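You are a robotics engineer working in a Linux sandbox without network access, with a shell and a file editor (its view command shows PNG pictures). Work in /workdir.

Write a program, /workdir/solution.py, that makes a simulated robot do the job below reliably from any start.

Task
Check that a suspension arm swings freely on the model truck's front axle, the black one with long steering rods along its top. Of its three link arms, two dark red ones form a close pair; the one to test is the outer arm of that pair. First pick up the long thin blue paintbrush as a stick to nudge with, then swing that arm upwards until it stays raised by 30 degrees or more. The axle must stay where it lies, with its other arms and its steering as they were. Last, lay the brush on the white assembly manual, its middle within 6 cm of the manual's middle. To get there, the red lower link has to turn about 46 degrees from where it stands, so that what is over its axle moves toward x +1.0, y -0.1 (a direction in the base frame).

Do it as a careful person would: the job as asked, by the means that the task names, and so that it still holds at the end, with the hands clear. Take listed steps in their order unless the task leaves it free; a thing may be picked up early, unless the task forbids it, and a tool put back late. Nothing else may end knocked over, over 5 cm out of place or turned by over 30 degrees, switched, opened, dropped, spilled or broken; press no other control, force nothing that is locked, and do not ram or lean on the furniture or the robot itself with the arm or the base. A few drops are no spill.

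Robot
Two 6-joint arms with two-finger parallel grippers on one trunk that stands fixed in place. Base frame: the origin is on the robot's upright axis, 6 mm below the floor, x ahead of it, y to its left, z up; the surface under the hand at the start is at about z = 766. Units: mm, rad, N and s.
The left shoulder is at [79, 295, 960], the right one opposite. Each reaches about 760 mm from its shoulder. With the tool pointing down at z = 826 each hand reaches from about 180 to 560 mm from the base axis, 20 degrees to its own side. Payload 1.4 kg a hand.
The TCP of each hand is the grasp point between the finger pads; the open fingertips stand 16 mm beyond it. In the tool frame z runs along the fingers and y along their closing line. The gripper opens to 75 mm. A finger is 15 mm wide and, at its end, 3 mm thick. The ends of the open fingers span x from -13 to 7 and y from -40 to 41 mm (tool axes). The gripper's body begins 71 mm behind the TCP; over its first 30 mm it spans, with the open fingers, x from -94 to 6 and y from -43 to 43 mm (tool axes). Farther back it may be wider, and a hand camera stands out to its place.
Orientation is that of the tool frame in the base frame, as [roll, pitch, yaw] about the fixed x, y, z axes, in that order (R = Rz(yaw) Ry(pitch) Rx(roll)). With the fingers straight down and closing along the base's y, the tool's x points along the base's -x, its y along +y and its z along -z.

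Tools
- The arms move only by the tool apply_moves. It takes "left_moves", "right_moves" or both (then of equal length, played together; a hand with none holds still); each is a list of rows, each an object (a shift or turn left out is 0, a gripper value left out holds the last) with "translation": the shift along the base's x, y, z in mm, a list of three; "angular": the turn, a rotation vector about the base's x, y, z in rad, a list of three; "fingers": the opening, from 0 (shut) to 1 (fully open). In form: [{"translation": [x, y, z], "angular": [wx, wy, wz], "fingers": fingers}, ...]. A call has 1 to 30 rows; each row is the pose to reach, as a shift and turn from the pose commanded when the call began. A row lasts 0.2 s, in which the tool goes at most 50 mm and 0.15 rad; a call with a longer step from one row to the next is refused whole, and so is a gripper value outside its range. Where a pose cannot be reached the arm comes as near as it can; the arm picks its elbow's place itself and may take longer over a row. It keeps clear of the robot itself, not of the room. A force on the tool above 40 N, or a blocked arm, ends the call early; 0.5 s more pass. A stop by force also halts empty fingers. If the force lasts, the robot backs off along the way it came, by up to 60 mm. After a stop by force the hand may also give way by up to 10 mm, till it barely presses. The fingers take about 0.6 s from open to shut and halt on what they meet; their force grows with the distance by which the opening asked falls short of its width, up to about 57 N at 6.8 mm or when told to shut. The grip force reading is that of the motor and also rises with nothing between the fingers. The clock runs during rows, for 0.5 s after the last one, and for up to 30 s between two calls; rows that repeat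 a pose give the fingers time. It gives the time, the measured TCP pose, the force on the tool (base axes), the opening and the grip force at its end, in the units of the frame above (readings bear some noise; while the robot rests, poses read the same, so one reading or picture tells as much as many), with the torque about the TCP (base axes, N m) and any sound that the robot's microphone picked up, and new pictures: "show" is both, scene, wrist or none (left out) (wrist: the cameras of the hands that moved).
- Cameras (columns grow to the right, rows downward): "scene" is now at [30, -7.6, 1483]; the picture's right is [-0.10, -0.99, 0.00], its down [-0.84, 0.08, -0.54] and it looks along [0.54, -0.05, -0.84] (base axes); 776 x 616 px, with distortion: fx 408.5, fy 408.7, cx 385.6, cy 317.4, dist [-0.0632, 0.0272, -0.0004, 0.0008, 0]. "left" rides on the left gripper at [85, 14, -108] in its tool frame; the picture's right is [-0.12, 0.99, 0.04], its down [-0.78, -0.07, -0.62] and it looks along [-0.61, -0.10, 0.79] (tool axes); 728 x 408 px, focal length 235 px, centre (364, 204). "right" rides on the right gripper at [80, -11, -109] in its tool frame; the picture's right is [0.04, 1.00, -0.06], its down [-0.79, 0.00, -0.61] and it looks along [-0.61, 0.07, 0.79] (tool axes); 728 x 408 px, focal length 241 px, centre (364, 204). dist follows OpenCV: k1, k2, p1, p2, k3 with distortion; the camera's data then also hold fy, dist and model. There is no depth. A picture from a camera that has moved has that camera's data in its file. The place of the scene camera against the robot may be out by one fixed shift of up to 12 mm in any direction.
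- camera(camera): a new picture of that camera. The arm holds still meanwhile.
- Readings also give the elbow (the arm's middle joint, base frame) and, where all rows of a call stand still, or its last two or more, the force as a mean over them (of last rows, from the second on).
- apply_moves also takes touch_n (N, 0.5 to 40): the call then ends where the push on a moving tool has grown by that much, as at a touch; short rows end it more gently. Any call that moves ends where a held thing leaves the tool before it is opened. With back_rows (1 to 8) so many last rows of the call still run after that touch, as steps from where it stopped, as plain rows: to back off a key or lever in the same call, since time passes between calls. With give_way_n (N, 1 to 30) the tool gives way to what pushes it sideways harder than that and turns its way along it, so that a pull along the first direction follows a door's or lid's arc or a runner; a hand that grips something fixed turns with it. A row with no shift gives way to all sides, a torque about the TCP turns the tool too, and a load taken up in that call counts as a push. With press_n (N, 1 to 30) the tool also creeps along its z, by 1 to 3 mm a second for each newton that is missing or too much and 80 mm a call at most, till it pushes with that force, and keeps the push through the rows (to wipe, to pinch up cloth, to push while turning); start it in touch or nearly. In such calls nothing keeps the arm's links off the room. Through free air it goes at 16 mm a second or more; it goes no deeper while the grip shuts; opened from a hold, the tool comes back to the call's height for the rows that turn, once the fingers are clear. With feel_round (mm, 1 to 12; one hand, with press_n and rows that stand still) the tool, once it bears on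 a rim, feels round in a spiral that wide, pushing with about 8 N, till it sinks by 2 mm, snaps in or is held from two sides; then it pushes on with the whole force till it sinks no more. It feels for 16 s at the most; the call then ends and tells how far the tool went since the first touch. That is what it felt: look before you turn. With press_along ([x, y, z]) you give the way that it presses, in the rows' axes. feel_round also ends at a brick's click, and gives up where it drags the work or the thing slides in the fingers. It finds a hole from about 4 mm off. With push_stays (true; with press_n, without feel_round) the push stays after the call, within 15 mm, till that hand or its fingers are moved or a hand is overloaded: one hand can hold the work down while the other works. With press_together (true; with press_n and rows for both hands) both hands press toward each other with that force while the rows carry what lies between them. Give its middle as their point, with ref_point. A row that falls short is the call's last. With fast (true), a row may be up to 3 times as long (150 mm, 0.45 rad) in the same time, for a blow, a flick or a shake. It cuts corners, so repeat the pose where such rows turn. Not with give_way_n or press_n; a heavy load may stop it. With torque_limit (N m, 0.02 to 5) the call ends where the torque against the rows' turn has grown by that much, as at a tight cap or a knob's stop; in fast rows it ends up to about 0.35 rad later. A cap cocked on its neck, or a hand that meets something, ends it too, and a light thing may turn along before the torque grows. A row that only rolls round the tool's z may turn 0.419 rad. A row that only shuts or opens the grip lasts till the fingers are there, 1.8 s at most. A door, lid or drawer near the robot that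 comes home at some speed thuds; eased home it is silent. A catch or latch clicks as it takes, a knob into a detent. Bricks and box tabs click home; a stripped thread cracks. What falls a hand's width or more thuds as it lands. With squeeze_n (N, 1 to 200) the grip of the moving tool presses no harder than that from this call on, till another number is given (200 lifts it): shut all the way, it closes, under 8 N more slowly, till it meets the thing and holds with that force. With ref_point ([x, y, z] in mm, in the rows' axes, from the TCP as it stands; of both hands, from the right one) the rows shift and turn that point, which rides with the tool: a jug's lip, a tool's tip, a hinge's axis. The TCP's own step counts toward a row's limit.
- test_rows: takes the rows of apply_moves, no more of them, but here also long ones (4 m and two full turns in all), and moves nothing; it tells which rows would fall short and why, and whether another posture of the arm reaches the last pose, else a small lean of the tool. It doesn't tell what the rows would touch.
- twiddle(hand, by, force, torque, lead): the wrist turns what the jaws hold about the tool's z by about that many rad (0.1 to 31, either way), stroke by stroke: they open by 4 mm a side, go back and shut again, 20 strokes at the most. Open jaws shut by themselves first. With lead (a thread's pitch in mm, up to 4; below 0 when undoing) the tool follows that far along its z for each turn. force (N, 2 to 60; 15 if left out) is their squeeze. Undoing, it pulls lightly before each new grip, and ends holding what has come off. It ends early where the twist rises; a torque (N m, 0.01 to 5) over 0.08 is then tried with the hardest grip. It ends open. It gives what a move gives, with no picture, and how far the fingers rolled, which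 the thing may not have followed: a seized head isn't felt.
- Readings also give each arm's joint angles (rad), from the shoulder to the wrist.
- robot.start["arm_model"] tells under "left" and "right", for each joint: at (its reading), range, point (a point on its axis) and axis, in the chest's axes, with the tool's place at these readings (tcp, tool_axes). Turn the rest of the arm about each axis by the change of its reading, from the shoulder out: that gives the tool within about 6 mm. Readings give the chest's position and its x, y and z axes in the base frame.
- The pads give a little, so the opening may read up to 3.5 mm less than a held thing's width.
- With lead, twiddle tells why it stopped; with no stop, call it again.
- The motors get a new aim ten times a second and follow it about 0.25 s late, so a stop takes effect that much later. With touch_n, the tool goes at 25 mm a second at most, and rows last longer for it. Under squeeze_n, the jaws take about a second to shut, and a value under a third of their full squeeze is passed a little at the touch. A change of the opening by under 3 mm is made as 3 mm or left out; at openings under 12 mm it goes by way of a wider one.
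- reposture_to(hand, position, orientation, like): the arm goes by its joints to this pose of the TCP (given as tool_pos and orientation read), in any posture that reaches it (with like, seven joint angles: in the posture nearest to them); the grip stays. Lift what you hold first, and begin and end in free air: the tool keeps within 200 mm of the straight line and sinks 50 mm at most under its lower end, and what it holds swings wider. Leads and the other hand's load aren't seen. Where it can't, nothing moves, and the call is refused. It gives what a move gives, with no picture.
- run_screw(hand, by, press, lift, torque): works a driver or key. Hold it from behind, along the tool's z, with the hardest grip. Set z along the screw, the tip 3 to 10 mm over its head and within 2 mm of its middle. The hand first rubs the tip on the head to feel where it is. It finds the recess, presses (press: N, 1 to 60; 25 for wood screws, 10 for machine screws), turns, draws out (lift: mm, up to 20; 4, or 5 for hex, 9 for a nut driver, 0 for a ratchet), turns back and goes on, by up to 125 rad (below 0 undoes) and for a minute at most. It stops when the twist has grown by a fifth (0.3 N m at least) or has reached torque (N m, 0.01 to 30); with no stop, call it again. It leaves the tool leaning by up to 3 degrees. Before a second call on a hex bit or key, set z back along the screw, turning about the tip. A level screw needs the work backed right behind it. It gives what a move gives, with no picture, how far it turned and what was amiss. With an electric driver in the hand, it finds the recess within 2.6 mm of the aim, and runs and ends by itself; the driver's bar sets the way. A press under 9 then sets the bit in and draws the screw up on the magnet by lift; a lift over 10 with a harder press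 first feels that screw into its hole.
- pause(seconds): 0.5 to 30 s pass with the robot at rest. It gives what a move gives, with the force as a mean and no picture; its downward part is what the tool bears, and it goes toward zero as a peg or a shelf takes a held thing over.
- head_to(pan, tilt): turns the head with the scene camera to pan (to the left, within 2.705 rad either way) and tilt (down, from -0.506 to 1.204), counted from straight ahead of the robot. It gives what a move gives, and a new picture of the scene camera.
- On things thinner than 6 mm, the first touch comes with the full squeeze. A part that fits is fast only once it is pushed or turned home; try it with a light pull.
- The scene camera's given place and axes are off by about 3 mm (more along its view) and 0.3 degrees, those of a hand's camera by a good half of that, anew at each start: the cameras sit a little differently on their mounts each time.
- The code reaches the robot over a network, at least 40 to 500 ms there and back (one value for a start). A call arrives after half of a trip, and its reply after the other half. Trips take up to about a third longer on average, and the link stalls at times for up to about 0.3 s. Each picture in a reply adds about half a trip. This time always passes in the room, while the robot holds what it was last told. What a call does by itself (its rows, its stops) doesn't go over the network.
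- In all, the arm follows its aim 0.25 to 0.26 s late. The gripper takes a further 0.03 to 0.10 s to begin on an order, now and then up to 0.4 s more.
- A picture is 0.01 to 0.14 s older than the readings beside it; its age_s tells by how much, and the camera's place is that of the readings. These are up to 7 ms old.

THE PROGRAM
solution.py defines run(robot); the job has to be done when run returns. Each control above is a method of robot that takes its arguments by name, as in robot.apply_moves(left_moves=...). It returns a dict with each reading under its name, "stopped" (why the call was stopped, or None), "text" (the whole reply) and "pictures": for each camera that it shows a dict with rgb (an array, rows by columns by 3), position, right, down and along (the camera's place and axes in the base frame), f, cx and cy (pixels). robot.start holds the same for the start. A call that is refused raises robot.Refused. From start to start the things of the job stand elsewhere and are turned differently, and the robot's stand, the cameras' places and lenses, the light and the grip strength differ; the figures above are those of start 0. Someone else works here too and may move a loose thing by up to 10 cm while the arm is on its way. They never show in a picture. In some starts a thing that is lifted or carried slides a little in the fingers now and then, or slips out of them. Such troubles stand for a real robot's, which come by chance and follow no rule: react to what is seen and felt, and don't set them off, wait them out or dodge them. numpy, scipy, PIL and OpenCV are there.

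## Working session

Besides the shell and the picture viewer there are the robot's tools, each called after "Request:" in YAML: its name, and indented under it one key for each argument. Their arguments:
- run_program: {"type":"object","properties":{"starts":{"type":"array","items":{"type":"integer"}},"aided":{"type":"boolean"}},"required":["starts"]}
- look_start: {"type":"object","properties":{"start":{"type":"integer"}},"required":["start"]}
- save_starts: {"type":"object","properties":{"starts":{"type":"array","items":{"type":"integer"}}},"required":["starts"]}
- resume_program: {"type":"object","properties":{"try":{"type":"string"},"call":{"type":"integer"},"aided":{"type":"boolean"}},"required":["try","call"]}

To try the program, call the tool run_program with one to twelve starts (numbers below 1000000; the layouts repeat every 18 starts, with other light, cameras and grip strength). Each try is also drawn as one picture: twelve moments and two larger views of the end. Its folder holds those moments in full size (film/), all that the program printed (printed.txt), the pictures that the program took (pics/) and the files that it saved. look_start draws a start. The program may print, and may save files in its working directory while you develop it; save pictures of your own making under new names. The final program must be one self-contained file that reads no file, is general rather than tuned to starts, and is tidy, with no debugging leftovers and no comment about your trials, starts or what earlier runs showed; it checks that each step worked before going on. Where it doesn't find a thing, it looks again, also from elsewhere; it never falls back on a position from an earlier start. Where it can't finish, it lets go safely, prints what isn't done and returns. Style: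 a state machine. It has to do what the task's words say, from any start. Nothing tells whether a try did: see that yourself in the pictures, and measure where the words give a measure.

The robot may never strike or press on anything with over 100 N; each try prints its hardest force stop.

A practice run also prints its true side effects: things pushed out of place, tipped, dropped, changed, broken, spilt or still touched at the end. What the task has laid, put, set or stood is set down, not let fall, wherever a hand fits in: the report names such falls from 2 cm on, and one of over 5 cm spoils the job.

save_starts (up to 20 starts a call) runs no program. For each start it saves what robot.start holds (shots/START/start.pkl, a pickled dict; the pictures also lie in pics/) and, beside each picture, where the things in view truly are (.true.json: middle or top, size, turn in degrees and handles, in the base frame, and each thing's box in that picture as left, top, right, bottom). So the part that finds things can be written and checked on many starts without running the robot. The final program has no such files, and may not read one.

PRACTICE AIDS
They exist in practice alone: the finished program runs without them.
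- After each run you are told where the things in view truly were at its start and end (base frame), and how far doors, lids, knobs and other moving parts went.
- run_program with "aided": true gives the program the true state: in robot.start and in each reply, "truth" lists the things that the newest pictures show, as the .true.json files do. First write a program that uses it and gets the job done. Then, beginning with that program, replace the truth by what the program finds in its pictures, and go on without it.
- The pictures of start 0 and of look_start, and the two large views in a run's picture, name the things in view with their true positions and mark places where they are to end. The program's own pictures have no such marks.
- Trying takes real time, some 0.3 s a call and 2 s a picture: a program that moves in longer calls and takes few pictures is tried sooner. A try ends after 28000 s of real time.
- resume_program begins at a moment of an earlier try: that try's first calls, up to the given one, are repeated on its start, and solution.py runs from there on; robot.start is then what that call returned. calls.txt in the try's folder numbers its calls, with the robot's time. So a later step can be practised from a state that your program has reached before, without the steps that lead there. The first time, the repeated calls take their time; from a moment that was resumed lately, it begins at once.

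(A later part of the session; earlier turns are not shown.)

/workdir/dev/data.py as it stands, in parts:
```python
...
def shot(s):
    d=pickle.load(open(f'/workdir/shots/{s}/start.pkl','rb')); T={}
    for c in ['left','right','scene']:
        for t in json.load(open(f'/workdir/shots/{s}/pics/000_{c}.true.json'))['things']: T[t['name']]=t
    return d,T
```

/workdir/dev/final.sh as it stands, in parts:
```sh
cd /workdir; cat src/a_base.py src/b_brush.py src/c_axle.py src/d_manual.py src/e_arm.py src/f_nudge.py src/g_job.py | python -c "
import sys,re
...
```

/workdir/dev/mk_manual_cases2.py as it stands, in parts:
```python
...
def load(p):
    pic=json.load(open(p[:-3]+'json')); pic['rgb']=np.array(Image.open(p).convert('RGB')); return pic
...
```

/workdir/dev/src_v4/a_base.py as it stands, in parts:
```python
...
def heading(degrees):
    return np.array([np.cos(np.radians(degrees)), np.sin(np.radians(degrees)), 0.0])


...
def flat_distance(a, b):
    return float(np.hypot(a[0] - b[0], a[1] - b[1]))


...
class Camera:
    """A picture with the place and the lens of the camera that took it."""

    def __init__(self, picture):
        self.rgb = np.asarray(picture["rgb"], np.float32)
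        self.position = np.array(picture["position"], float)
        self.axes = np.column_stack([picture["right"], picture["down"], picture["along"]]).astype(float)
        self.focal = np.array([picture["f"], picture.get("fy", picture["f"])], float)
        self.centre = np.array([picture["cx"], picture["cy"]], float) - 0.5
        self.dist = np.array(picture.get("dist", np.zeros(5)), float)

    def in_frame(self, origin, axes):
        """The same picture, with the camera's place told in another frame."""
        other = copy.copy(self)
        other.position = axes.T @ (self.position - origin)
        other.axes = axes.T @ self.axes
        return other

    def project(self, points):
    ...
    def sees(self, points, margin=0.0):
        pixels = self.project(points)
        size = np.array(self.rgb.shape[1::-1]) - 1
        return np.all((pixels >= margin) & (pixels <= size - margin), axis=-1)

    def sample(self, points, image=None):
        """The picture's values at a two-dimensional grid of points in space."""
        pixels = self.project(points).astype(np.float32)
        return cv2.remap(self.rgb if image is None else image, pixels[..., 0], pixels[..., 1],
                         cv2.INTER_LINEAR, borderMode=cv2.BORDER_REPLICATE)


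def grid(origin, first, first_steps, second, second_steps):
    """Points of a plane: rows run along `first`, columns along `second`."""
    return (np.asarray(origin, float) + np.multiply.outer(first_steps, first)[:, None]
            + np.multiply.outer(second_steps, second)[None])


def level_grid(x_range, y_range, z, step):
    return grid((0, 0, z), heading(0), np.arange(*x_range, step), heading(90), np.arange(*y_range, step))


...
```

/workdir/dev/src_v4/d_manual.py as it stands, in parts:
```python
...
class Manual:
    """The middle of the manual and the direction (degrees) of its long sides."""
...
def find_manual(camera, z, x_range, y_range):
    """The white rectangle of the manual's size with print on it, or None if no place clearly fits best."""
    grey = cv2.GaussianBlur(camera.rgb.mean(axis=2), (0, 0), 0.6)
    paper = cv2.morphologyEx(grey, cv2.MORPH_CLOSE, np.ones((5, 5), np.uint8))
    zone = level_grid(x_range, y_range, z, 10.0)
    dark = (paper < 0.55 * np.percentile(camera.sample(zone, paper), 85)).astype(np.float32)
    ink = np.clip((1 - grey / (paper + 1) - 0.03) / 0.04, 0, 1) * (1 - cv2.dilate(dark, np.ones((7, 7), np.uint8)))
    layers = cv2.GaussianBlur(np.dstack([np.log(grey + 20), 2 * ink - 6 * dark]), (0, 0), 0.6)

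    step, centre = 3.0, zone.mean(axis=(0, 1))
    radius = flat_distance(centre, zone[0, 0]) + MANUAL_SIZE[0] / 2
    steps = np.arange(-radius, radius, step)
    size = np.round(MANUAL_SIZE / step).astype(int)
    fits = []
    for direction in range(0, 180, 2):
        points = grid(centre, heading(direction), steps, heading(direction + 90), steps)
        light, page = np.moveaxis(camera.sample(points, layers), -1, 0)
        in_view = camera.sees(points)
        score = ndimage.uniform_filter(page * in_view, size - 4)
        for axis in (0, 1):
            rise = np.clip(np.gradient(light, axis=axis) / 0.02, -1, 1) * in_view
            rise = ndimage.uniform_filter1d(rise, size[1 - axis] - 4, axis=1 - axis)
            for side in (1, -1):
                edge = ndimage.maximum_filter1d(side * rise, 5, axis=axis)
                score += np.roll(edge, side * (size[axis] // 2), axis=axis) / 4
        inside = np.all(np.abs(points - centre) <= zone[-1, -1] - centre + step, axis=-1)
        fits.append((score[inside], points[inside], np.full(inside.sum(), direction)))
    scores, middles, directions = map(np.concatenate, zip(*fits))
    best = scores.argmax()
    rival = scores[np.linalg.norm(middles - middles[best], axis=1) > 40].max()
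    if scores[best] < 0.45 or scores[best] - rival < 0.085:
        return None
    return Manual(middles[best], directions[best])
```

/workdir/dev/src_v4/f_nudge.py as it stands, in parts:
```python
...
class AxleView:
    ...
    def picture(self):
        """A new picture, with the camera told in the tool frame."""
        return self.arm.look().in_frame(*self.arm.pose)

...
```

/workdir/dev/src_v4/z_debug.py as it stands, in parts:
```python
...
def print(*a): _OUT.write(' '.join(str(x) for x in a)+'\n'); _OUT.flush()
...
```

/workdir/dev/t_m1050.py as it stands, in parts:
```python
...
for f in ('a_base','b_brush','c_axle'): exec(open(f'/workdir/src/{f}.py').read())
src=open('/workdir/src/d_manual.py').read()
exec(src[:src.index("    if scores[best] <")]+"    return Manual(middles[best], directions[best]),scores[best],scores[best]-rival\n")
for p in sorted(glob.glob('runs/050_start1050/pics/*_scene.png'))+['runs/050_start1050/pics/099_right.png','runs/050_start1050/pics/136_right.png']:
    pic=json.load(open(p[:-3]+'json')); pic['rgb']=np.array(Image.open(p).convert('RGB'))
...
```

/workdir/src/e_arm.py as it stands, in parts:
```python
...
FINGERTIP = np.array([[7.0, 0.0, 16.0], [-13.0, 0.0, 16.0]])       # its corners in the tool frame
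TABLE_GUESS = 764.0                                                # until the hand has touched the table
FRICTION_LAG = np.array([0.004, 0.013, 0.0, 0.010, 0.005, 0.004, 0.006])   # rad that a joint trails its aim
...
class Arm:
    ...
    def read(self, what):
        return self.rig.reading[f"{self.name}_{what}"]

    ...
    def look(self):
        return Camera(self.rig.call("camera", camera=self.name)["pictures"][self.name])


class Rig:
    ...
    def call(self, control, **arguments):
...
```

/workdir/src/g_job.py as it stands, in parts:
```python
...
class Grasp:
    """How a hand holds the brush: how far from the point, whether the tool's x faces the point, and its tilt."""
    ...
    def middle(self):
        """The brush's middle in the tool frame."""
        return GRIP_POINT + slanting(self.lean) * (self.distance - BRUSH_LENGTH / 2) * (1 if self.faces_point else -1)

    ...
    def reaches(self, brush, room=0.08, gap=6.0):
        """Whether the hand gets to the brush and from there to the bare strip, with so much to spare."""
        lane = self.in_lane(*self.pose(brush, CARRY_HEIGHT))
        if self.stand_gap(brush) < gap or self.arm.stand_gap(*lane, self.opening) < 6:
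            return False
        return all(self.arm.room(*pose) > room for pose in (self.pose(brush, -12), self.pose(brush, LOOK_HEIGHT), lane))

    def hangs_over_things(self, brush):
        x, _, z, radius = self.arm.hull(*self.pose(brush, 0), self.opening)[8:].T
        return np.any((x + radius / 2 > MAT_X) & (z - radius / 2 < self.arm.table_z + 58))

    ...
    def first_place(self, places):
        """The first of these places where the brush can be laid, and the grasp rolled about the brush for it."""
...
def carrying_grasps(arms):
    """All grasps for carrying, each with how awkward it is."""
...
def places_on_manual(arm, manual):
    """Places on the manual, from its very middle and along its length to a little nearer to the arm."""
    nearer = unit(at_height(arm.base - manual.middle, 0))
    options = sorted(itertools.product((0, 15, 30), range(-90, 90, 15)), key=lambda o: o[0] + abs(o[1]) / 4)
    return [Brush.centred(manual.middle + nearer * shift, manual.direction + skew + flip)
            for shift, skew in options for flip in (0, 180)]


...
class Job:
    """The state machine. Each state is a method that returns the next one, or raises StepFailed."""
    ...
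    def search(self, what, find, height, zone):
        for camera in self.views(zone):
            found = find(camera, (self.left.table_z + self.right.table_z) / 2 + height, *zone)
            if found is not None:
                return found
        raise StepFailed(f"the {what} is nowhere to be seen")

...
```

View /workdir/dev/vmask.png

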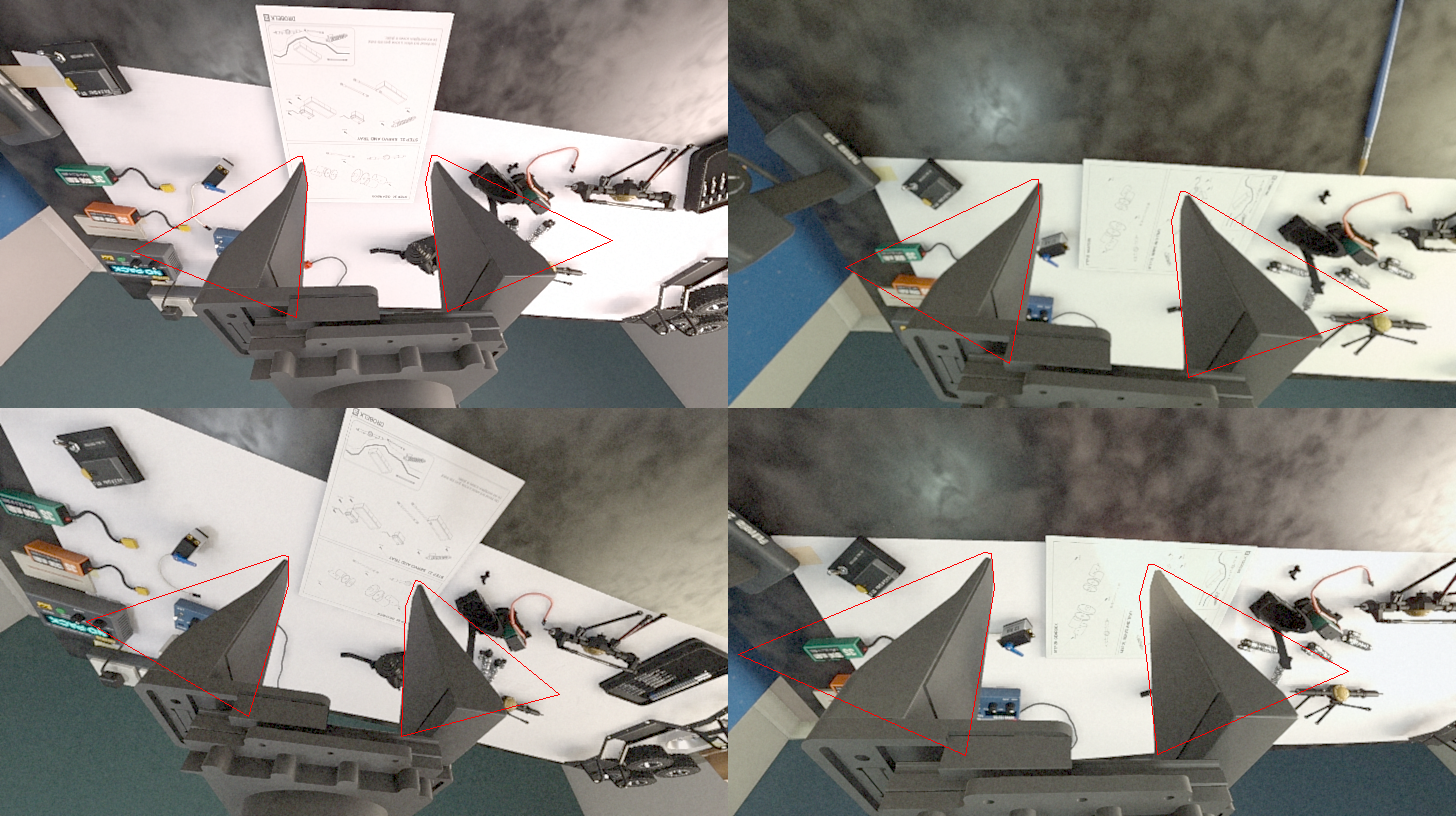

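```bash
cd /workdir; cat > dev/t_manual3.py <<'E'
import pickle,sys,glob,time,re,numpy as np
from multiprocessing import Pool
exec(open('/workdir/src/a_base.py').read())
cv2.setNumThreads(1)
MANUAL_SIZE = np.array([279.0, 216.0])
FINGER=np.array([(7,0,16),(-13,0,16),(7,3,16),(8,0,-62),(4,36,-62),(-40,0,-55)],float)
def parts(camera, z, x_range, y_range):
    grey = cv2.GaussianBlur(camera.rgb.mean(axis=2), (0, 0), 0.6)
    paper = cv2.morphologyEx(grey, cv2.MORPH_CLOSE, np.ones((5, 5), np.uint8))
    zone = level_grid(x_range, y_range, z, 10.0)
    dark = (paper < 0.55 * np.percentile(camera.sample(zone, paper), 85)).astype(np.float32)
    ink = np.clip((1 - grey / (paper + 1) - 0.03) / 0.04, 0, 1) * (1 - cv2.dilate(dark, np.ones((7, 7), np.uint8)))
    L = cv2.GaussianBlur(np.log(camera.rgb + 20), (0, 0), 0.85)
    L = np.dstack([L, L.mean(axis=2)])
    Pg = cv2.GaussianBlur(np.dstack([ink,dark,camera.hidden]), (0, 0), 0.6)
    step, centre = 3.0, zone.mean(axis=(0, 1))
    radius = flat_distance(centre, zone[0, 0]) + MANUAL_SIZE[0] / 2
    steps = np.arange(-radius, radius, step)
    size = np.round(MANUAL_SIZE / step).astype(int)
    fits = []
    for direction in range(0, 180, 2):
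        points = grid(centre, heading(direction), steps, heading(direction + 90), steps)
        px=camera.project(points).astype(np.float32)
        light=cv2.remap(L,px,None,cv2.INTER_LINEAR,borderMode=cv2.BORDER_REPLICATE); pg=cv2.remap(Pg,px,None,cv2.INTER_LINEAR,borderValue=(0,0,1))
        in_view=1-pg[...,2:]
        inside = np.all(np.abs(points - centre) <= zone[-1, -1] - centre + step, axis=-1)
        area=cv2.blur(pg*in_view,tuple(size[::-1]-4))[inside]
        E=[]
        for axis in (0,1):
            rise=np.clip(np.gradient(light,axis=axis)/0.02,-1,1)*in_view
            rise=cv2.blur(rise,(int(size[1]-4),1) if axis==0 else (1,int(size[0]-4)))
            k=np.ones((5,1) if axis==0 else (1,5),np.uint8)
            up,dn=cv2.dilate(rise,k),cv2.dilate(-rise,k)
            for side in (1,-1):
                a,b=(up,dn) if side==1 else (dn,up)
                E.append([np.roll(e,side*(size[axis]//2),axis=axis)[inside] for e in (a,b)])
        E=np.array(E)  # side, polarity, n, channel
        page=2*area[:,0]-6*area[:,1]
        V={'old':E[:,0,:,3].mean(0),
           'rgb_in':E[:,0,:,:3].max(-1).mean(0),
           'free':E[:,:,:,:3].max((1,3)).mean(0),
           'free_grey':E[:,:,:,3].max(1).mean(0),
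           'consistent':E[:,:,:,:3].mean(0).max((0,2)),
           'cons_anych':E[:,:,:,:3].max(-1).mean(0).max(0),
           'free_sq':(E[:,:,:,:3].max((1,3))**2).mean(0),
           'free_rms':np.sqrt((E[:,:,:,:3].max(1)**2).mean(-1)).mean(0),
           }
        fits.append((np.array([v+page for v in V.values()]).T, points[inside], np.full(inside.sum(), direction)))
    scores, middles, directions = map(np.concatenate, zip(*fits))
    out={}
    for k,s in zip(V,scores.T):
        best=s.argmax(); rival=s[np.linalg.norm(middles - middles[best], axis=1) > 40].max()
        out[k]=middles[best],directions[best],s[best],s[best]-rival
    return out
C=pickle.load(open('/workdir/dev/manual_cases2.pkl','rb'))
def cam_of(i,level):
    name,n,p,T=C[i]; cam=Camera(p); cam.hidden=np.zeros(cam.rgb.shape[:2],np.float32)
    if n=='right':
        s=int(re.search(r'(?:start|U)(\d+)',name).group(1)); st=pickle.load(open(f'/workdir/shots/{s}/start.pkl','rb'))
        mount=Camera(st['pictures']['right']).in_frame(np.array(st['right_tool_pos']),Rotation.from_euler('xyz',st['right_orientation']).as_matrix())
        for side in (1,-1): cv2.fillConvexPoly(cam.hidden,cv2.convexHull(np.int32(mount.project((FINGER+(0,37.5,0))*(1,side,1)))),1.0)
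        cam.hidden=cv2.dilate(cam.hidden,np.ones((9,9),np.uint8))
    g=cam.sample(level_grid((T['centre'][0]-60,T['centre'][0]+60),(T['centre'][1]-60,T['centre'][1]+60),765,5)).mean(axis=2); lv=np.median(g)
    if level: cam.rgb=np.clip(cam.rgb*level/lv,0,255).astype(np.float32)
    return cam
def one(a):
    i,level=a; name,n,p,T=C[i]
    return name,{k:(flat_distance(m,T['centre']),(d-T['yaw'])%180-90,s,g) for k,(m,d,s,g) in parts(cam_of(i,level),768,(330,680),(-400,0)).items()}
if __name__=='__main__':
    pat=sys.argv[1]; idx=[i for i,c in enumerate(C) if re.search(pat,c[0])]
    if len(sys.argv)>3: idx=idx[::int(sys.argv[3])]
    for level in map(int,sys.argv[2].split(',')):
        t=time.time()
        with Pool(2) as P: R=P.map(one,[(i,level) for i in idx])
        print('level',level,'n',len(R),'%.0fs'%(time.time()-t))
        for k in R[0][1]:
            good=np.array([r[k] for _,r in R if r[k][0]<28]); bad=[(n,r[k]) for n,r in R if r[k][0]>=28]
            print(' %-11s'%k,'scores',np.percentile(good[:,2],[0,5,25,50]).round(2),'margins',np.percentile(good[:,3],[0,5,25,50]).round(2),'err',np.percentile(good[:,0],[50,95,100]).round(0),'bad',len(bad),['%s %.0f %.2f/%.2f'%(n,r[0],r[2],r[3]) for n,r in sorted(bad,key=lambda b:-b[1][3])[:3]])
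        if len(sys.argv)>4:
            for n,r in R: print('  ',n,' | '.join('%3.0f %.2f/%.2f'%(r[k][0],r[k][2],r[k][3]) for k in r))
E
python dev/t_manual3.py '^043|U1050|U1039' 0 1 v
```

```text
level 0 n 45 85s
 old         scores [0.54 0.57 0.65 0.74] margins [0.01 0.04 0.07 0.13] err [11. 22. 24.] bad 1 ['U1050#123_scene 33 0.70/0.03']
 rgb_in      scores [0.55 0.58 0.67 0.78] margins [0.06 0.07 0.1  0.15] err [11. 22. 24.] bad 0 []
 free        scores [0.59 0.61 0.69 0.92] margins [0.05 0.1  0.17 0.25] err [10. 26. 28.] bad 0 []
 free_grey   scores [0.58 0.59 0.67 0.88] margins [0.04 0.1  0.16 0.24] err [10. 23. 28.] bad 1 ['043_start240#17 29 0.95/0.21']
 consistent  scores [0.55 0.58 0.66 0.82] margins [0.07 0.08 0.11 0.16] err [11. 23. 27.] bad 0 []
 cons_anych  scores [0.55 0.58 0.67 0.82] margins [0.06 0.08 0.12 0.15] err [11. 23. 27.] bad 0 []
 free_sq     scores [0.42 0.44 0.59 0.8 ] margins [0.11 0.13 0.16 0.25] err [10. 23. 28.] bad 0 []
 free_rms    scores [0.58 0.59 0.66 0.88] margins [0.04 0.1  0.16 0.24] err [10. 20. 28.] bad 1 ['043_start240#17 29 0.96/0.22']
   043_start122#3  15 0.56/0.19 |  15 0.59/0.21 |  13 0.61/0.24 |  13 0.59/0.22 |  15 0.59/0.21 |  15 0.59/0.21 |  13 0.49/0.25 |  13 0.59/0.22
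   043_start122#4  15 0.67/0.27 |  15 0.68/0.27 |  12 0.69/0.29 |  12 0.69/0.29 |  15 0.68/0.28 |  15 0.68/0.27 |  16 0.59/0.32 |  13 0.68/0.29
   043_start122#5  13 0.60/0.23 |  13 0.62/0.24 |   9 0.63/0.25 |   9 0.61/0.24 |  13 0.62/0.24 |  13 0.62/0.24 |   9 0.47/0.23 |   9 0.61/0.24
   043_start122#6  14 0.64/0.25 |  14 0.65/0.25 |  10 0.69/0.29 |  10 0.67/0.28 |  14 0.65/0.26 |  14 0.65/0.25 |  12 0.56/0.32 |  10 0.67/0.28
   043_start122#7  11 0.57/0.19 |  11 0.59/0.20 |  10 0.61/0.21 |  10 0.59/0.19 |  11 0.59/0.20 |  11 0.59/0.20 |  10 0.45/0.19 |  10 0.59/0.19
   043_start122#8  13 0.62/0.23 |  13 0.64/0.24 |  11 0.65/0.25 |  11 0.63/0.24 |  13 0.64/0.24 |  13 0.64/0.24 |  11 0.52/0.26 |  11 0.63/0.24
   043_start122#11   3 0.92/0.43 |   3 0.97/0.45 |   3 0.97/0.41 |   8 0.95/0.40 |   3 0.97/0.45 |   3 0.97/0.45 |   6 0.81/0.40 |   8 0.94/0.40
   043_start122#13   7 1.12/0.42 |   7 1.12/0.40 |   7 1.12/0.40 |   7 1.12/0.42 |   7 1.12/0.40 |   7 1.12/0.40 |  10 1.05/0.50 |   7 1.08/0.41
   043_start122#15  24 0.75/0.06 |  24 0.78/0.07 |  24 0.78/0.07 |  24 0.75/0.04 |  24 0.78/0.08 |  24 0.78/0.07 |  24 0.66/0.11 |  18 0.74/0.04
   043_start122#17  22 0.80/0.06 |  22 0.83/0.06 |  22 0.83/0.05 |  22 0.80/0.05 |  22 0.83/0.07 |  22 0.83/0.06 |  22 0.73/0.12 |  20 0.79/0.05
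   043_start240#3  11 0.65/0.10 |  16 0.67/0.11 |  11 0.69/0.13 |  11 0.67/0.12 |  11 0.66/0.10 |  16 0.67/0.11 |  14 0.62/0.16 |  11 0.66/0.12
   043_start240#4  11 0.69/0.10 |  11 0.70/0.11 |  14 0.72/0.12 |  11 0.70/0.12 |  11 0.69/0.10 |  11 0.70/0.11 |  11 0.64/0.16 |  14 0.69/0.11
   043_start240#5  16 0.67/0.11 |  11 0.69/0.11 |  16 0.71/0.12 |  16 0.68/0.12 |  16 0.68/0.09 |  11 0.69/0.11 |  16 0.63/0.16 |  16 0.67/0.12
   043_start240#6  13 0.69/0.11 |  13 0.71/0.12 |  14 0.73/0.14 |  14 0.71/0.13 |  13 0.71/0.11 |  13 0.71/0.12 |  13 0.65/0.17 |  14 0.70/0.13
   043_start240#7  11 0.68/0.11 |  11 0.70/0.12 |  16 0.72/0.13 |  16 0.69/0.12 |  14 0.69/0.10 |  11 0.70/0.12 |  16 0.64/0.17 |  16 0.68/0.12
   043_start240#8  14 0.66/0.09 |  14 0.68/0.10 |  19 0.69/0.11 |  19 0.67/0.11 |  14 0.67/0.08 |  14 0.68/0.10 |  14 0.62/0.16 |  19 0.66/0.11
   043_start240#11  21 0.69/0.14 |  21 0.72/0.16 |  28 0.79/0.23 |  28 0.75/0.22 |  27 0.75/0.21 |  27 0.75/0.21 |  28 0.63/0.23 |  28 0.76/0.22
   043_start240#13  24 0.88/0.20 |  24 0.89/0.21 |  28 0.95/0.26 |  28 0.94/0.26 |  24 0.89/0.21 |  24 0.89/0.21 |  28 0.83/0.25 |  28 0.94/0.26
   043_start240#15   9 0.87/0.19 |   9 0.91/0.21 |   9 0.95/0.25 |  20 0.93/0.22 |  20 0.94/0.24 |  20 0.94/0.25 |   9 0.88/0.27 |  20 0.92/0.22
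   043_start240#17   9 0.89/0.22 |   9 0.93/0.24 |  27 0.98/0.25 |  29 0.95/0.21 |   9 0.93/0.25 |   9 0.93/0.24 |  16 0.88/0.27 |  29 0.96/0.22
   043_start36#3  11 0.56/0.14 |  11 0.57/0.15 |  11 0.59/0.17 |  10 0.58/0.16 |  11 0.57/0.15 |  11 0.57/0.15 |  10 0.42/0.14 |  10 0.58/0.17
   043_start36#4  11 0.61/0.19 |  11 0.62/0.20 |  10 0.63/0.20 |  10 0.61/0.19 |  11 0.61/0.19 |  11 0.62/0.20 |  10 0.46/0.16 |   7 0.61/0.19
   043_start36#5  11 0.54/0.13 |  11 0.55/0.13 |  10 0.59/0.16 |  10 0.58/0.15 |  11 0.55/0.13 |  11 0.55/0.13 |  10 0.42/0.14 |  10 0.58/0.15
   043_start36#6  11 0.60/0.19 |  11 0.61/0.20 |  10 0.63/0.21 |  10 0.62/0.21 |  11 0.61/0.20 |  11 0.61/0.20 |  10 0.46/0.19 |  10 0.62/0.21
   043_start36#7  11 0.57/0.16 |  11 0.58/0.17 |   7 0.61/0.18 |   7 0.60/0.17 |  11 0.58/0.17 |  11 0.58/0.17 |   7 0.44/0.15 |   7 0.60/0.17
   043_start36#8  11 0.58/0.16 |  11 0.59/0.16 |   7 0.62/0.19 |   7 0.61/0.18 |  11 0.58/0.16 |  11 0.59/0.16 |   7 0.45/0.16 |   7 0.61/0.18
   043_start36#11   6 1.09/0.35 |   6 1.09/0.33 |   6 1.09/0.30 |   6 1.09/0.32 |   6 1.09/0.35 |   6 1.09/0.33 |   6 1.00/0.38 |   6 1.09/0.32
   043_start36#13   6 1.14/0.37 |   6 1.15/0.36 |   6 1.15/0.36 |   6 1.14/0.37 |   6 1.15/0.37 |   6 1.15/0.36 |   6 1.04/0.45 |   6 1.14/0.37
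   043_start36#15  14 0.85/0.07 |  14 0.87/0.08 |  12 0.89/0.10 |  12 0.88/0.10 |  14 0.86/0.08 |  14 0.87/0.08 |  14 0.74/0.13 |  12 0.88/0.10
   043_start36#17  10 0.89/0.13 |   8 0.90/0.12 |   5 0.93/0.12 |   5 0.92/0.13 |  10 0.90/0.12 |   8 0.90/0.12 |   5 0.80/0.16 |   5 0.92/0.13
   U1039#092_scene  11 1.19/0.33 |  11 1.20/0.33 |   4 1.24/0.36 |   4 1.24/0.37 |  11 1.20/0.33 |  11 1.20/0.33 |   4 1.18/0.48 |   4 1.24/0.37
   U1039#113_scene  11 1.22/0.34 |  11 1.23/0.34 |   4 1.28/0.37 |   4 1.28/0.37 |  11 1.23/0.34 |  11 1.23/0.34 |   4 1.22/0.47 |   4 1.28/0.37
   U1050#093_scene   5 0.73/0.05 |  15 0.78/0.09 |   9 1.08/0.31 |   9 0.98/0.27 |   4 0.82/0.13 |   4 0.82/0.13 |   9 1.02/0.39 |   9 0.99/0.28
   U1050#094_scene   5 0.66/0.01 |  18 0.75/0.07 |  12 1.08/0.34 |  12 0.96/0.30 |   2 0.80/0.15 |   2 0.80/0.14 |   9 1.03/0.43 |  12 0.98/0.32
   U1050#095_scene   8 0.79/0.07 |   6 0.86/0.10 |   9 1.12/0.32 |   9 1.05/0.32 |   6 0.85/0.10 |   6 0.86/0.10 |   9 1.06/0.39 |   9 1.06/0.32
   U1050#096_scene   9 0.78/0.07 |   9 0.85/0.08 |   9 1.13/0.35 |  13 1.05/0.29 |   9 0.85/0.09 |   4 0.88/0.11 |   9 1.09/0.43 |  13 1.06/0.30
   U1050#122_scene   5 0.75/0.04 |   9 0.82/0.09 |   9 1.13/0.32 |   9 1.02/0.28 |   4 0.84/0.12 |   4 0.84/0.12 |   9 1.06/0.40 |   9 1.03/0.29
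   U1050#123_scene  33 0.70/0.03 |  10 0.77/0.06 |   9 1.12/0.34 |   9 0.99/0.29 |   2 0.84/0.15 |   5 0.85/0.15 |   9 1.07/0.41 |  12 1.00/0.27
   U1050#124_scene  15 0.82/0.08 |  15 0.89/0.11 |   9 1.15/0.33 |  10 1.08/0.33 |  15 0.89/0.12 |  15 0.89/0.11 |   9 1.09/0.38 |  10 1.08/0.32
   U1050#130_scene   5 0.75/0.04 |   8 0.80/0.11 |   9 1.13/0.32 |   9 1.02/0.28 |   4 0.86/0.16 |   4 0.86/0.15 |   9 1.06/0.39 |   9 1.03/0.29
   U1050#131_scene   5 0.70/0.01 |  10 0.78/0.08 |   9 1.11/0.33 |  12 0.97/0.25 |   2 0.84/0.16 |   5 0.85/0.15 |   9 1.05/0.41 |  12 0.99/0.27
   U1050#132_scene  16 0.79/0.05 |  15 0.87/0.10 |  10 1.14/0.30 |  10 1.06/0.30 |  15 0.87/0.11 |  15 0.87/0.10 |   9 1.07/0.37 |  10 1.07/0.30
   U1050#133_scene   9 0.79/0.05 |   9 0.88/0.12 |  10 1.16/0.36 |  10 1.07/0.34 |   9 0.87/0.12 |   9 0.88/0.12 |  10 1.11/0.45 |  10 1.07/0.33
   U1050#099_right  15 0.78/0.12 |  15 0.82/0.15 |  16 0.92/0.24 |  16 0.89/0.23 |  15 0.82/0.15 |  15 0.82/0.15 |  16 0.80/0.21 |  16 0.89/0.22
   U1050#136_right  15 0.85/0.21 |  15 0.89/0.23 |  16 0.93/0.28 |  16 0.89/0.25 |  15 0.88/0.23 |  15 0.89/0.23 |  16 0.80/0.25 |  16 0.90/0.26
```

```bash
cd /workdir; python dev/t_manual3.py '^U' 0,300,360 3 | grep -E 'level|old|free |free_sq'; python dev/t_manual3.py '^shot' 0 2 | grep -E 'level|old|free |free_sq'
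```

```text
level 0 n 48 78s
 old         scores [0.73 0.8  1.22 1.28] margins [0.05 0.07 0.34 0.41] err [10. 17. 26.] bad 0 []
 free        scores [0.93 1.08 1.24 1.29] margins [0.22 0.27 0.35 0.39] err [ 9. 17. 26.] bad 0 []
 free_sq     scores [0.8  1.02 1.21 1.28] margins [0.25 0.36 0.47 0.51] err [ 9. 17. 26.] bad 0 []
level 300 n 48 80s
 old         scores [0.6  0.63 0.75 0.88] margins [0.05 0.07 0.24 0.32] err [ 8. 19. 21.] bad 0 []
 free        scores [0.63 0.68 0.8  0.99] margins [0.1  0.13 0.23 0.29] err [ 9. 19. 21.] bad 0 []
 free_sq     scores [0.52 0.6  0.71 0.95] margins [0.11 0.13 0.26 0.41] err [ 9. 19. 22.] bad 0 []
level 360 n 48 79s
 old         scores [0.42 0.43 0.51 0.63] margins [0.01 0.03 0.14 0.16] err [10. 19. 22.] bad 3 ['U1015#093_scene 112 0.41/0.04', 'U1031#118_scene 105 0.56/0.03', 'U1050#093_scene 51 0.39/0.01']
 free        scores [0.42 0.46 0.58 0.68] margins [0.02 0.05 0.12 0.17] err [10. 18. 21.] bad 4 ['U1015#093_scene 121 0.44/0.04', 'U1042#089_scene 143 0.55/0.03', 'U1001#105_scene 91 0.54/0.03']
 free_sq     scores [0.29 0.35 0.42 0.58] margins [0.   0.03 0.12 0.21] err [10. 19. 21.] bad 1 ['U1050#093_scene 51 0.32/0.00']
level 0 n 59 111s
 old         scores [0.46 0.53 0.67 0.75] margins [0.   0.04 0.11 0.23] err [11. 20. 20.] bad 38 ['shot38 45 0.70/0.15', 'shot251 49 0.53/0.14', 'shot56 56 0.72/0.14']
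 free        scores [0.5  0.61 0.71 0.79] margins [0.01 0.06 0.09 0.2 ] err [14. 24. 27.] bad 37 ['shot38 42 0.84/0.28', 'shot253 36 0.81/0.22', 'shot56 56 0.75/0.16']
 free_sq     scores [0.4  0.44 0.59 0.66] margins [0.02 0.04 0.07 0.19] err [12. 24. 28.] bad 37 ['shot38 42 0.67/0.25', 'shot251 49 0.42/0.18', 'shot253 36 0.66/0.17']
```

```bash
cd /workdir; python - <<'E'
import sys
sys.path.insert(0,'dev'); from ed import sub
sub('a_base.py',('''    """A picture with the place and the lens of the camera that took it."""

    def __init__(self, picture):
        self.rgb = np.asarray(picture["rgb"], np.float32)
''','''    """A picture with the place and the lens of the camera that took it."""

    def __init__(self, picture):
        self.rgb = np.asarray(picture["rgb"], np.float32)
        self.hidden = np.zeros(self.rgb.shape[:2], np.float32)         # 1 where the hand's own fingers are in the way
'''))
sub('e_arm.py',('''TABLE_GUESS =''','''FINGER = np.array([[8, -1, 18], [-13, -1, 18], [8, 5, 18],         # a wedge round a finger; y counts from its pad
                   [8, -1, -62], [4, 38, -62], [-40, -1, -55]])
TABLE_GUESS ='''),
('''        return Camera(self.rig.call("camera", camera=self.name)["pictures"][self.name])
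''','''        camera = Camera(self.rig.call("camera", camera=self.name)["pictures"][self.name])
        for side in (1, -1):
            corners = self.mount.project((FINGER + (0, self.opening / 2, 0)) * (1, side, 1))
            cv2.fillConvexPoly(camera.hidden, cv2.convexHull(corners.astype(np.int32)), 1.0)
        return camera
'''))
sub('d_manual.py',('''    """The white rectangle of the manual's size with print on it, or None if no place clearly fits best."""
''','''    """The white rectangle of the manual's size with print on it, or None if no place clearly fits best.

    The paper may look lighter or darker than the mat or only differ in tint, so an edge of either sign and
    in any colour counts, if it runs along the whole side.
    """
'''),
('''    layers = cv2.GaussianBlur(np.dstack([np.log(grey + 20), 2 * ink - 6 * dark]), (0, 0), 0.6)
''','''    layers = cv2.GaussianBlur(np.dstack([np.log(camera.rgb + 20), 2 * ink - 6 * dark]), (0, 0), 0.85)
    clear = np.pad(1 - camera.hidden[1:-1, 1:-1], 1)
'''),
('''        light, page = np.moveaxis(camera.sample(points, layers), -1, 0)
        in_view = camera.sees(points)
        score = ndimage.uniform_filter(page * in_view, size - 4)
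        for axis in (0, 1):
            rise = np.clip(np.gradient(light, axis=axis) / 0.02, -1, 1) * in_view
            rise = ndimage.uniform_filter1d(rise, size[1 - axis] - 4, axis=1 - axis)
            for side in (1, -1):
                edge = ndimage.maximum_filter1d(side * rise, 5, axis=axis)
                score += np.roll(edge, side * (size[axis] // 2), axis=axis) / 4
''','''        seen, in_view = camera.sample(points, layers), camera.sample(points, clear)
        score = ndimage.uniform_filter(seen[..., 3] * in_view, size - 4)
        for axis in (0, 1):
            rise = np.clip(np.gradient(seen[..., :3], axis=axis) / 0.02, -1, 1) * in_view[..., None]
            rise = ndimage.uniform_filter1d(rise, size[1 - axis] - 4, axis=1 - axis)
            edge = ndimage.maximum_filter1d((rise ** 2).max(axis=2), 5, axis=axis)
            for side in (1, -1):
                score += np.roll(edge, side * (size[axis] // 2), axis=axis) / 4
'''),
('scores[best] < 0.45 or scores[best] - rival < 0.085','scores[best] < 0.4 or scores[best] - rival < 0.12'))
E
cat > dev/t_manual4.py <<'E'
import sys,time,re,numpy as np
sys.path.insert(0,'/workdir/dev')
from t_manual3 import *
src=open('/workdir/src/d_manual.py').read()
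exec(src[:src.index("    if scores[best] <")]+"    return Manual(middles[best], directions[best]),scores[best],scores[best]-rival\n")
def one(a):
    i,level=a; name,n,p,T=C[i]; cam=cam_of(i,level); t=time.process_time()
    m,s,g=find_manual(cam,768,(330,680),(-400,0))
    return name,flat_distance(m.middle,T['centre']),(m.direction-T['yaw'])%180-90,s,g,time.process_time()-t
if __name__=='__main__':
    idx=[i for i,c in enumerate(C) if re.search(sys.argv[1],c[0])][::int(sys.argv[2])]
    with Pool(2) as P: R=P.map(one,[(i,0) for i in idx])
    A=np.array([r[1:] for r in R]); print(len(R)); print(np.percentile(np.abs(A),[0,5,50,95,100],axis=0).round(2))
    for r in R:
        if r[1]>25 or r[3]<0.45 or r[4]<0.15: print('%s err %.0f/%.0f s %.2f m %.2f t %.1f'%r)
E
python dev/t_manual4.py '^[0U]' 1; ls dev/*.py | tr '\n' ' '
```

```text
245
[[1.450e+00 0.000e+00 4.200e-01 7.000e-02 1.630e+00]
 [3.380e+00 0.000e+00 5.300e-01 1.600e-01 1.700e+00]
 [1.002e+01 1.000e+00 1.260e+00 4.900e-01 1.810e+00]
 [1.733e+01 3.000e+00 1.350e+00 6.100e-01 1.930e+00]
 [9.098e+01 8.700e+01 1.380e+00 6.700e-01 2.060e+00]]
043_start122#7 err 10/-1 s 0.44 m 0.19 t 1.7
043_start122#15 err 24/-3 s 0.66 m 0.11 t 1.8
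043_start122#17 err 22/-3 s 0.73 m 0.11 t 1.8
043_start240#11 err 28/-3 s 0.63 m 0.23 t 1.9
043_start240#13 err 28/-3 s 0.82 m 0.25 t 1.7
043_start36#3 err 10/1 s 0.42 m 0.14 t 1.9
043_start36#5 err 10/-1 s 0.42 m 0.14 t 1.7
043_start36#7 err 7/-1 s 0.44 m 0.15 t 1.8
043_start36#8 err 7/-1 s 0.45 m 0.16 t 1.8
043_start36#15 err 14/-3 s 0.73 m 0.13 t 1.7
U1036#089_scene err 26/0 s 1.21 m 0.43 t 1.9
U1036#111_scene err 26/0 s 1.27 m 0.42 t 1.8
U1044#023_scene err 91/-87 s 0.49 m 0.07 t 1.7
dev/an1.py dev/c_axle_020.py dev/cases.py dev/data.py dev/drift.py dev/ed.py dev/exp1.py dev/exp2.py dev/exp3.py dev/exp4.py dev/exp5.py dev/exp6.py dev/expo.py dev/expo2.py dev/f_nudge_018.py dev/final_v1.py dev/final_v2.py dev/final_v3.py dev/final_v4.py dev/kin.py dev/lib0.py dev/mk_manual_cases.py dev/mk_manual_cases2.py dev/mont.py dev/pics.py dev/probe.py dev/rect.py dev/replay.py dev/seg.py dev/shoves.py dev/slant.py dev/slips.py dev/stiff.py dev/sum.py dev/t_1016.py dev/t_122.py dev/t_axle.py dev/t_brush.py dev/t_brush2.py dev/t_cases.py dev/t_fit.py dev/t_fmask.py dev/t_high.py dev/t_ik.py dev/t_keep.py dev/t_keep2.py dev/t_keep3.py dev/t_keep4.py dev/t_m1050.py dev/t_manual.py dev/t_manual2.py dev/t_manual3.py dev/t_manual4.py dev/t_mcol.py dev/t_meas.py dev/t_near.py dev/t_plan.py dev/t_reach.py dev/t_shots.py dev/t_shove.py dev/t_vote.py dev/t_ways.py dev/y_few.py dev/y_first.py dev/y_rake.py dev/y_test.py dev/y_views.py 
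```

```bash
cd /workdir; cat src/d_manual.py; grep -n "FINGER\b\|hidden" src/*.py; ls runs/*_start1044/pics/023_scene.png; cat > dev/t_regrasp.py <<'E'
import pickle,sys,time,types,numpy as np
sys.path.insert(0,'/workdir/dev')
from data import shot
for f in ('a_base','b_brush','c_axle','d_manual','e_arm','f_nudge','g_job'): exec(open(f'/workdir/src/{f}.py').read())
for s in range(18):
    st,T=shot(s); j=Job(types.SimpleNamespace(start=st)); t=T['assembly manual']
    m=Manual(np.array(t['centre'][:2]+[768.]),t['yaw']+90)
    places=places_on_manual(j.right,m); out=[]
    for fp in (True,False):
        f=Grasp(j.right,118,fp).first_place(places)
        if not f: out.append('none'); continue
        g,p=f
        n=sum(gg.reaches(p,gap=0.0) and not gg.hangs_over_things(p) for gg,_ in carrying_grasps([j.right]))
        out.append('bank %3d off %2.0f regrasps %3d'%(g.bank,flat_distance(p.middle,m.middle),n))
    print(s,m.middle[:2].round(),out)
E
python dev/t_regrasp.py
```

```text
# --------------------------------------------------------------------------- seeing the manual

MANUAL_SIZE = np.array([279.0, 216.0])


@dataclass
class Manual:
    """The middle of the manual and the direction (degrees) of its long sides."""
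    middle: np.ndarray
    direction: float


def find_manual(camera, z, x_range, y_range):
    """The white rectangle of the manual's size with print on it, or None if no place clearly fits best.

    The paper may look lighter or darker than the mat or only differ in tint, so an edge of either sign and
    in any colour counts, if it runs along the whole side.
    """
    grey = cv2.GaussianBlur(camera.rgb.mean(axis=2), (0, 0), 0.6)
    paper = cv2.morphologyEx(grey, cv2.MORPH_CLOSE, np.ones((5, 5), np.uint8))
    zone = level_grid(x_range, y_range, z, 10.0)
    dark = (paper < 0.55 * np.percentile(camera.sample(zone, paper), 85)).astype(np.float32)
    ink = np.clip((1 - grey / (paper + 1) - 0.03) / 0.04, 0, 1) * (1 - cv2.dilate(dark, np.ones((7, 7), np.uint8)))
    layers = cv2.GaussianBlur(np.dstack([np.log(camera.rgb + 20), 2 * ink - 6 * dark]), (0, 0), 0.85)
    clear = np.pad(1 - camera.hidden[1:-1, 1:-1], 1)

    step, centre = 3.0, zone.mean(axis=(0, 1))
    radius = flat_distance(centre, zone[0, 0]) + MANUAL_SIZE[0] / 2
    steps = np.arange(-radius, radius, step)
    size = np.round(MANUAL_SIZE / step).astype(int)
    fits = []
    for direction in range(0, 180, 2):
        points = grid(centre, heading(direction), steps, heading(direction + 90), steps)
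        seen, in_view = camera.sample(points, layers), camera.sample(points, clear)
        score = ndimage.uniform_filter(seen[..., 3] * in_view, size - 4)
        for axis in (0, 1):
            rise = np.clip(np.gradient(seen[..., :3], axis=axis) / 0.02, -1, 1) * in_view[..., None]
            rise = ndimage.uniform_filter1d(rise, size[1 - axis] - 4, axis=1 - axis)
            edge = ndimage.maximum_filter1d((rise ** 2).max(axis=2), 5, axis=axis)
            for side in (1, -1):
                score += np.roll(edge, side * (size[axis] // 2), axis=axis) / 4
        inside = np.all(np.abs(points - centre) <= zone[-1, -1] - centre + step, axis=-1)
        fits.append((score[inside], points[inside], np.full(inside.sum(), direction)))
    scores, middles, directions = map(np.concatenate, zip(*fits))
    best = scores.argmax()
    rival = scores[np.linalg.norm(middles - middles[best], axis=1) > 40].max()
    if scores[best] < 0.4 or scores[best] - rival < 0.12:
        return None
    return Manual(middles[best], directions[best])

src/a_base.py:75:        self.hidden = np.zeros(self.rgb.shape[:2], np.float32)         # 1 where the hand's own fingers are in the way
src/d_manual.py:26:    clear = np.pad(1 - camera.hidden[1:-1, 1:-1], 1)
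src/e_arm.py:6:FINGER = np.array([[8, -1, 18], [-13, -1, 18], [8, 5, 18],         # a wedge round a finger; y counts from its pad
src/e_arm.py:211:            corners = self.mount.project((FINGER + (0, self.opening / 2, 0)) * (1, side, 1))
src/e_arm.py:212:            cv2.fillConvexPoly(camera.hidden, cv2.convexHull(corners.astype(np.int32)), 1.0)
runs/049_start1044/pics/023_scene.png
0 [ 487. -194.] ['bank   0 off  0 regrasps  39', 'bank   0 off  0 regrasps  39']
1 [ 418. -288.] ['bank   0 off  0 regrasps  93', 'bank   0 off  0 regrasps  93']
2 [ 464. -162.] ['bank   0 off  0 regrasps  56', 'bank   0 off  0 regrasps  56']
3 [ 537. -153.] ['bank   0 off  0 regrasps  47', 'bank   0 off  0 regrasps  47']
4 [ 472. -293.] ['bank   0 off  0 regrasps  34', 'bank   0 off  0 regrasps  34']
5 [ 534. -255.] ['bank   0 off  0 regrasps  49', 'bank   0 off  0 regrasps  47']
6 [ 582. -114.] ['bank -12 off  0 regrasps   1', 'bank  12 off  0 regrasps   1']
7 [ 537. -230.] ['bank   0 off  0 regrasps  33', 'bank   0 off  0 regrasps  29']
8 [ 488. -201.] ['bank   0 off  0 regrasps  45', 'bank   0 off  0 regrasps  45']
9 [ 547. -231.] ['bank   0 off  0 regrasps  52', 'bank   0 off  0 regrasps  52']
10 [ 558. -195.] ['bank   0 off  0 regrasps  31', 'bank   0 off  0 regrasps  36']
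11 [ 581. -216.] ['bank   0 off 15 regrasps  24', 'bank   0 off 15 regrasps  24']
12 [ 460. -185.] ['bank   0 off  0 regrasps  34', 'bank   0 off  0 regrasps  35']
13 [ 456. -276.] ['bank   0 off  0 regrasps  35', 'bank   0 off  0 regrasps  35']
14 [ 473. -259.] ['bank   0 off  0 regrasps  34', 'bank   0 off  0 regrasps  34']
15 [ 481. -218.] ['bank   0 off  0 regrasps  45', 'bank   0 off  0 regrasps  46']
16 [ 467. -267.] ['bank   0 off  0 regrasps  34', 'bank   0 off  0 regrasps  35']
17 [ 519. -239.] ['bank   0 off  0 regrasps  64', 'bank   0 off  0 regrasps  64']
```

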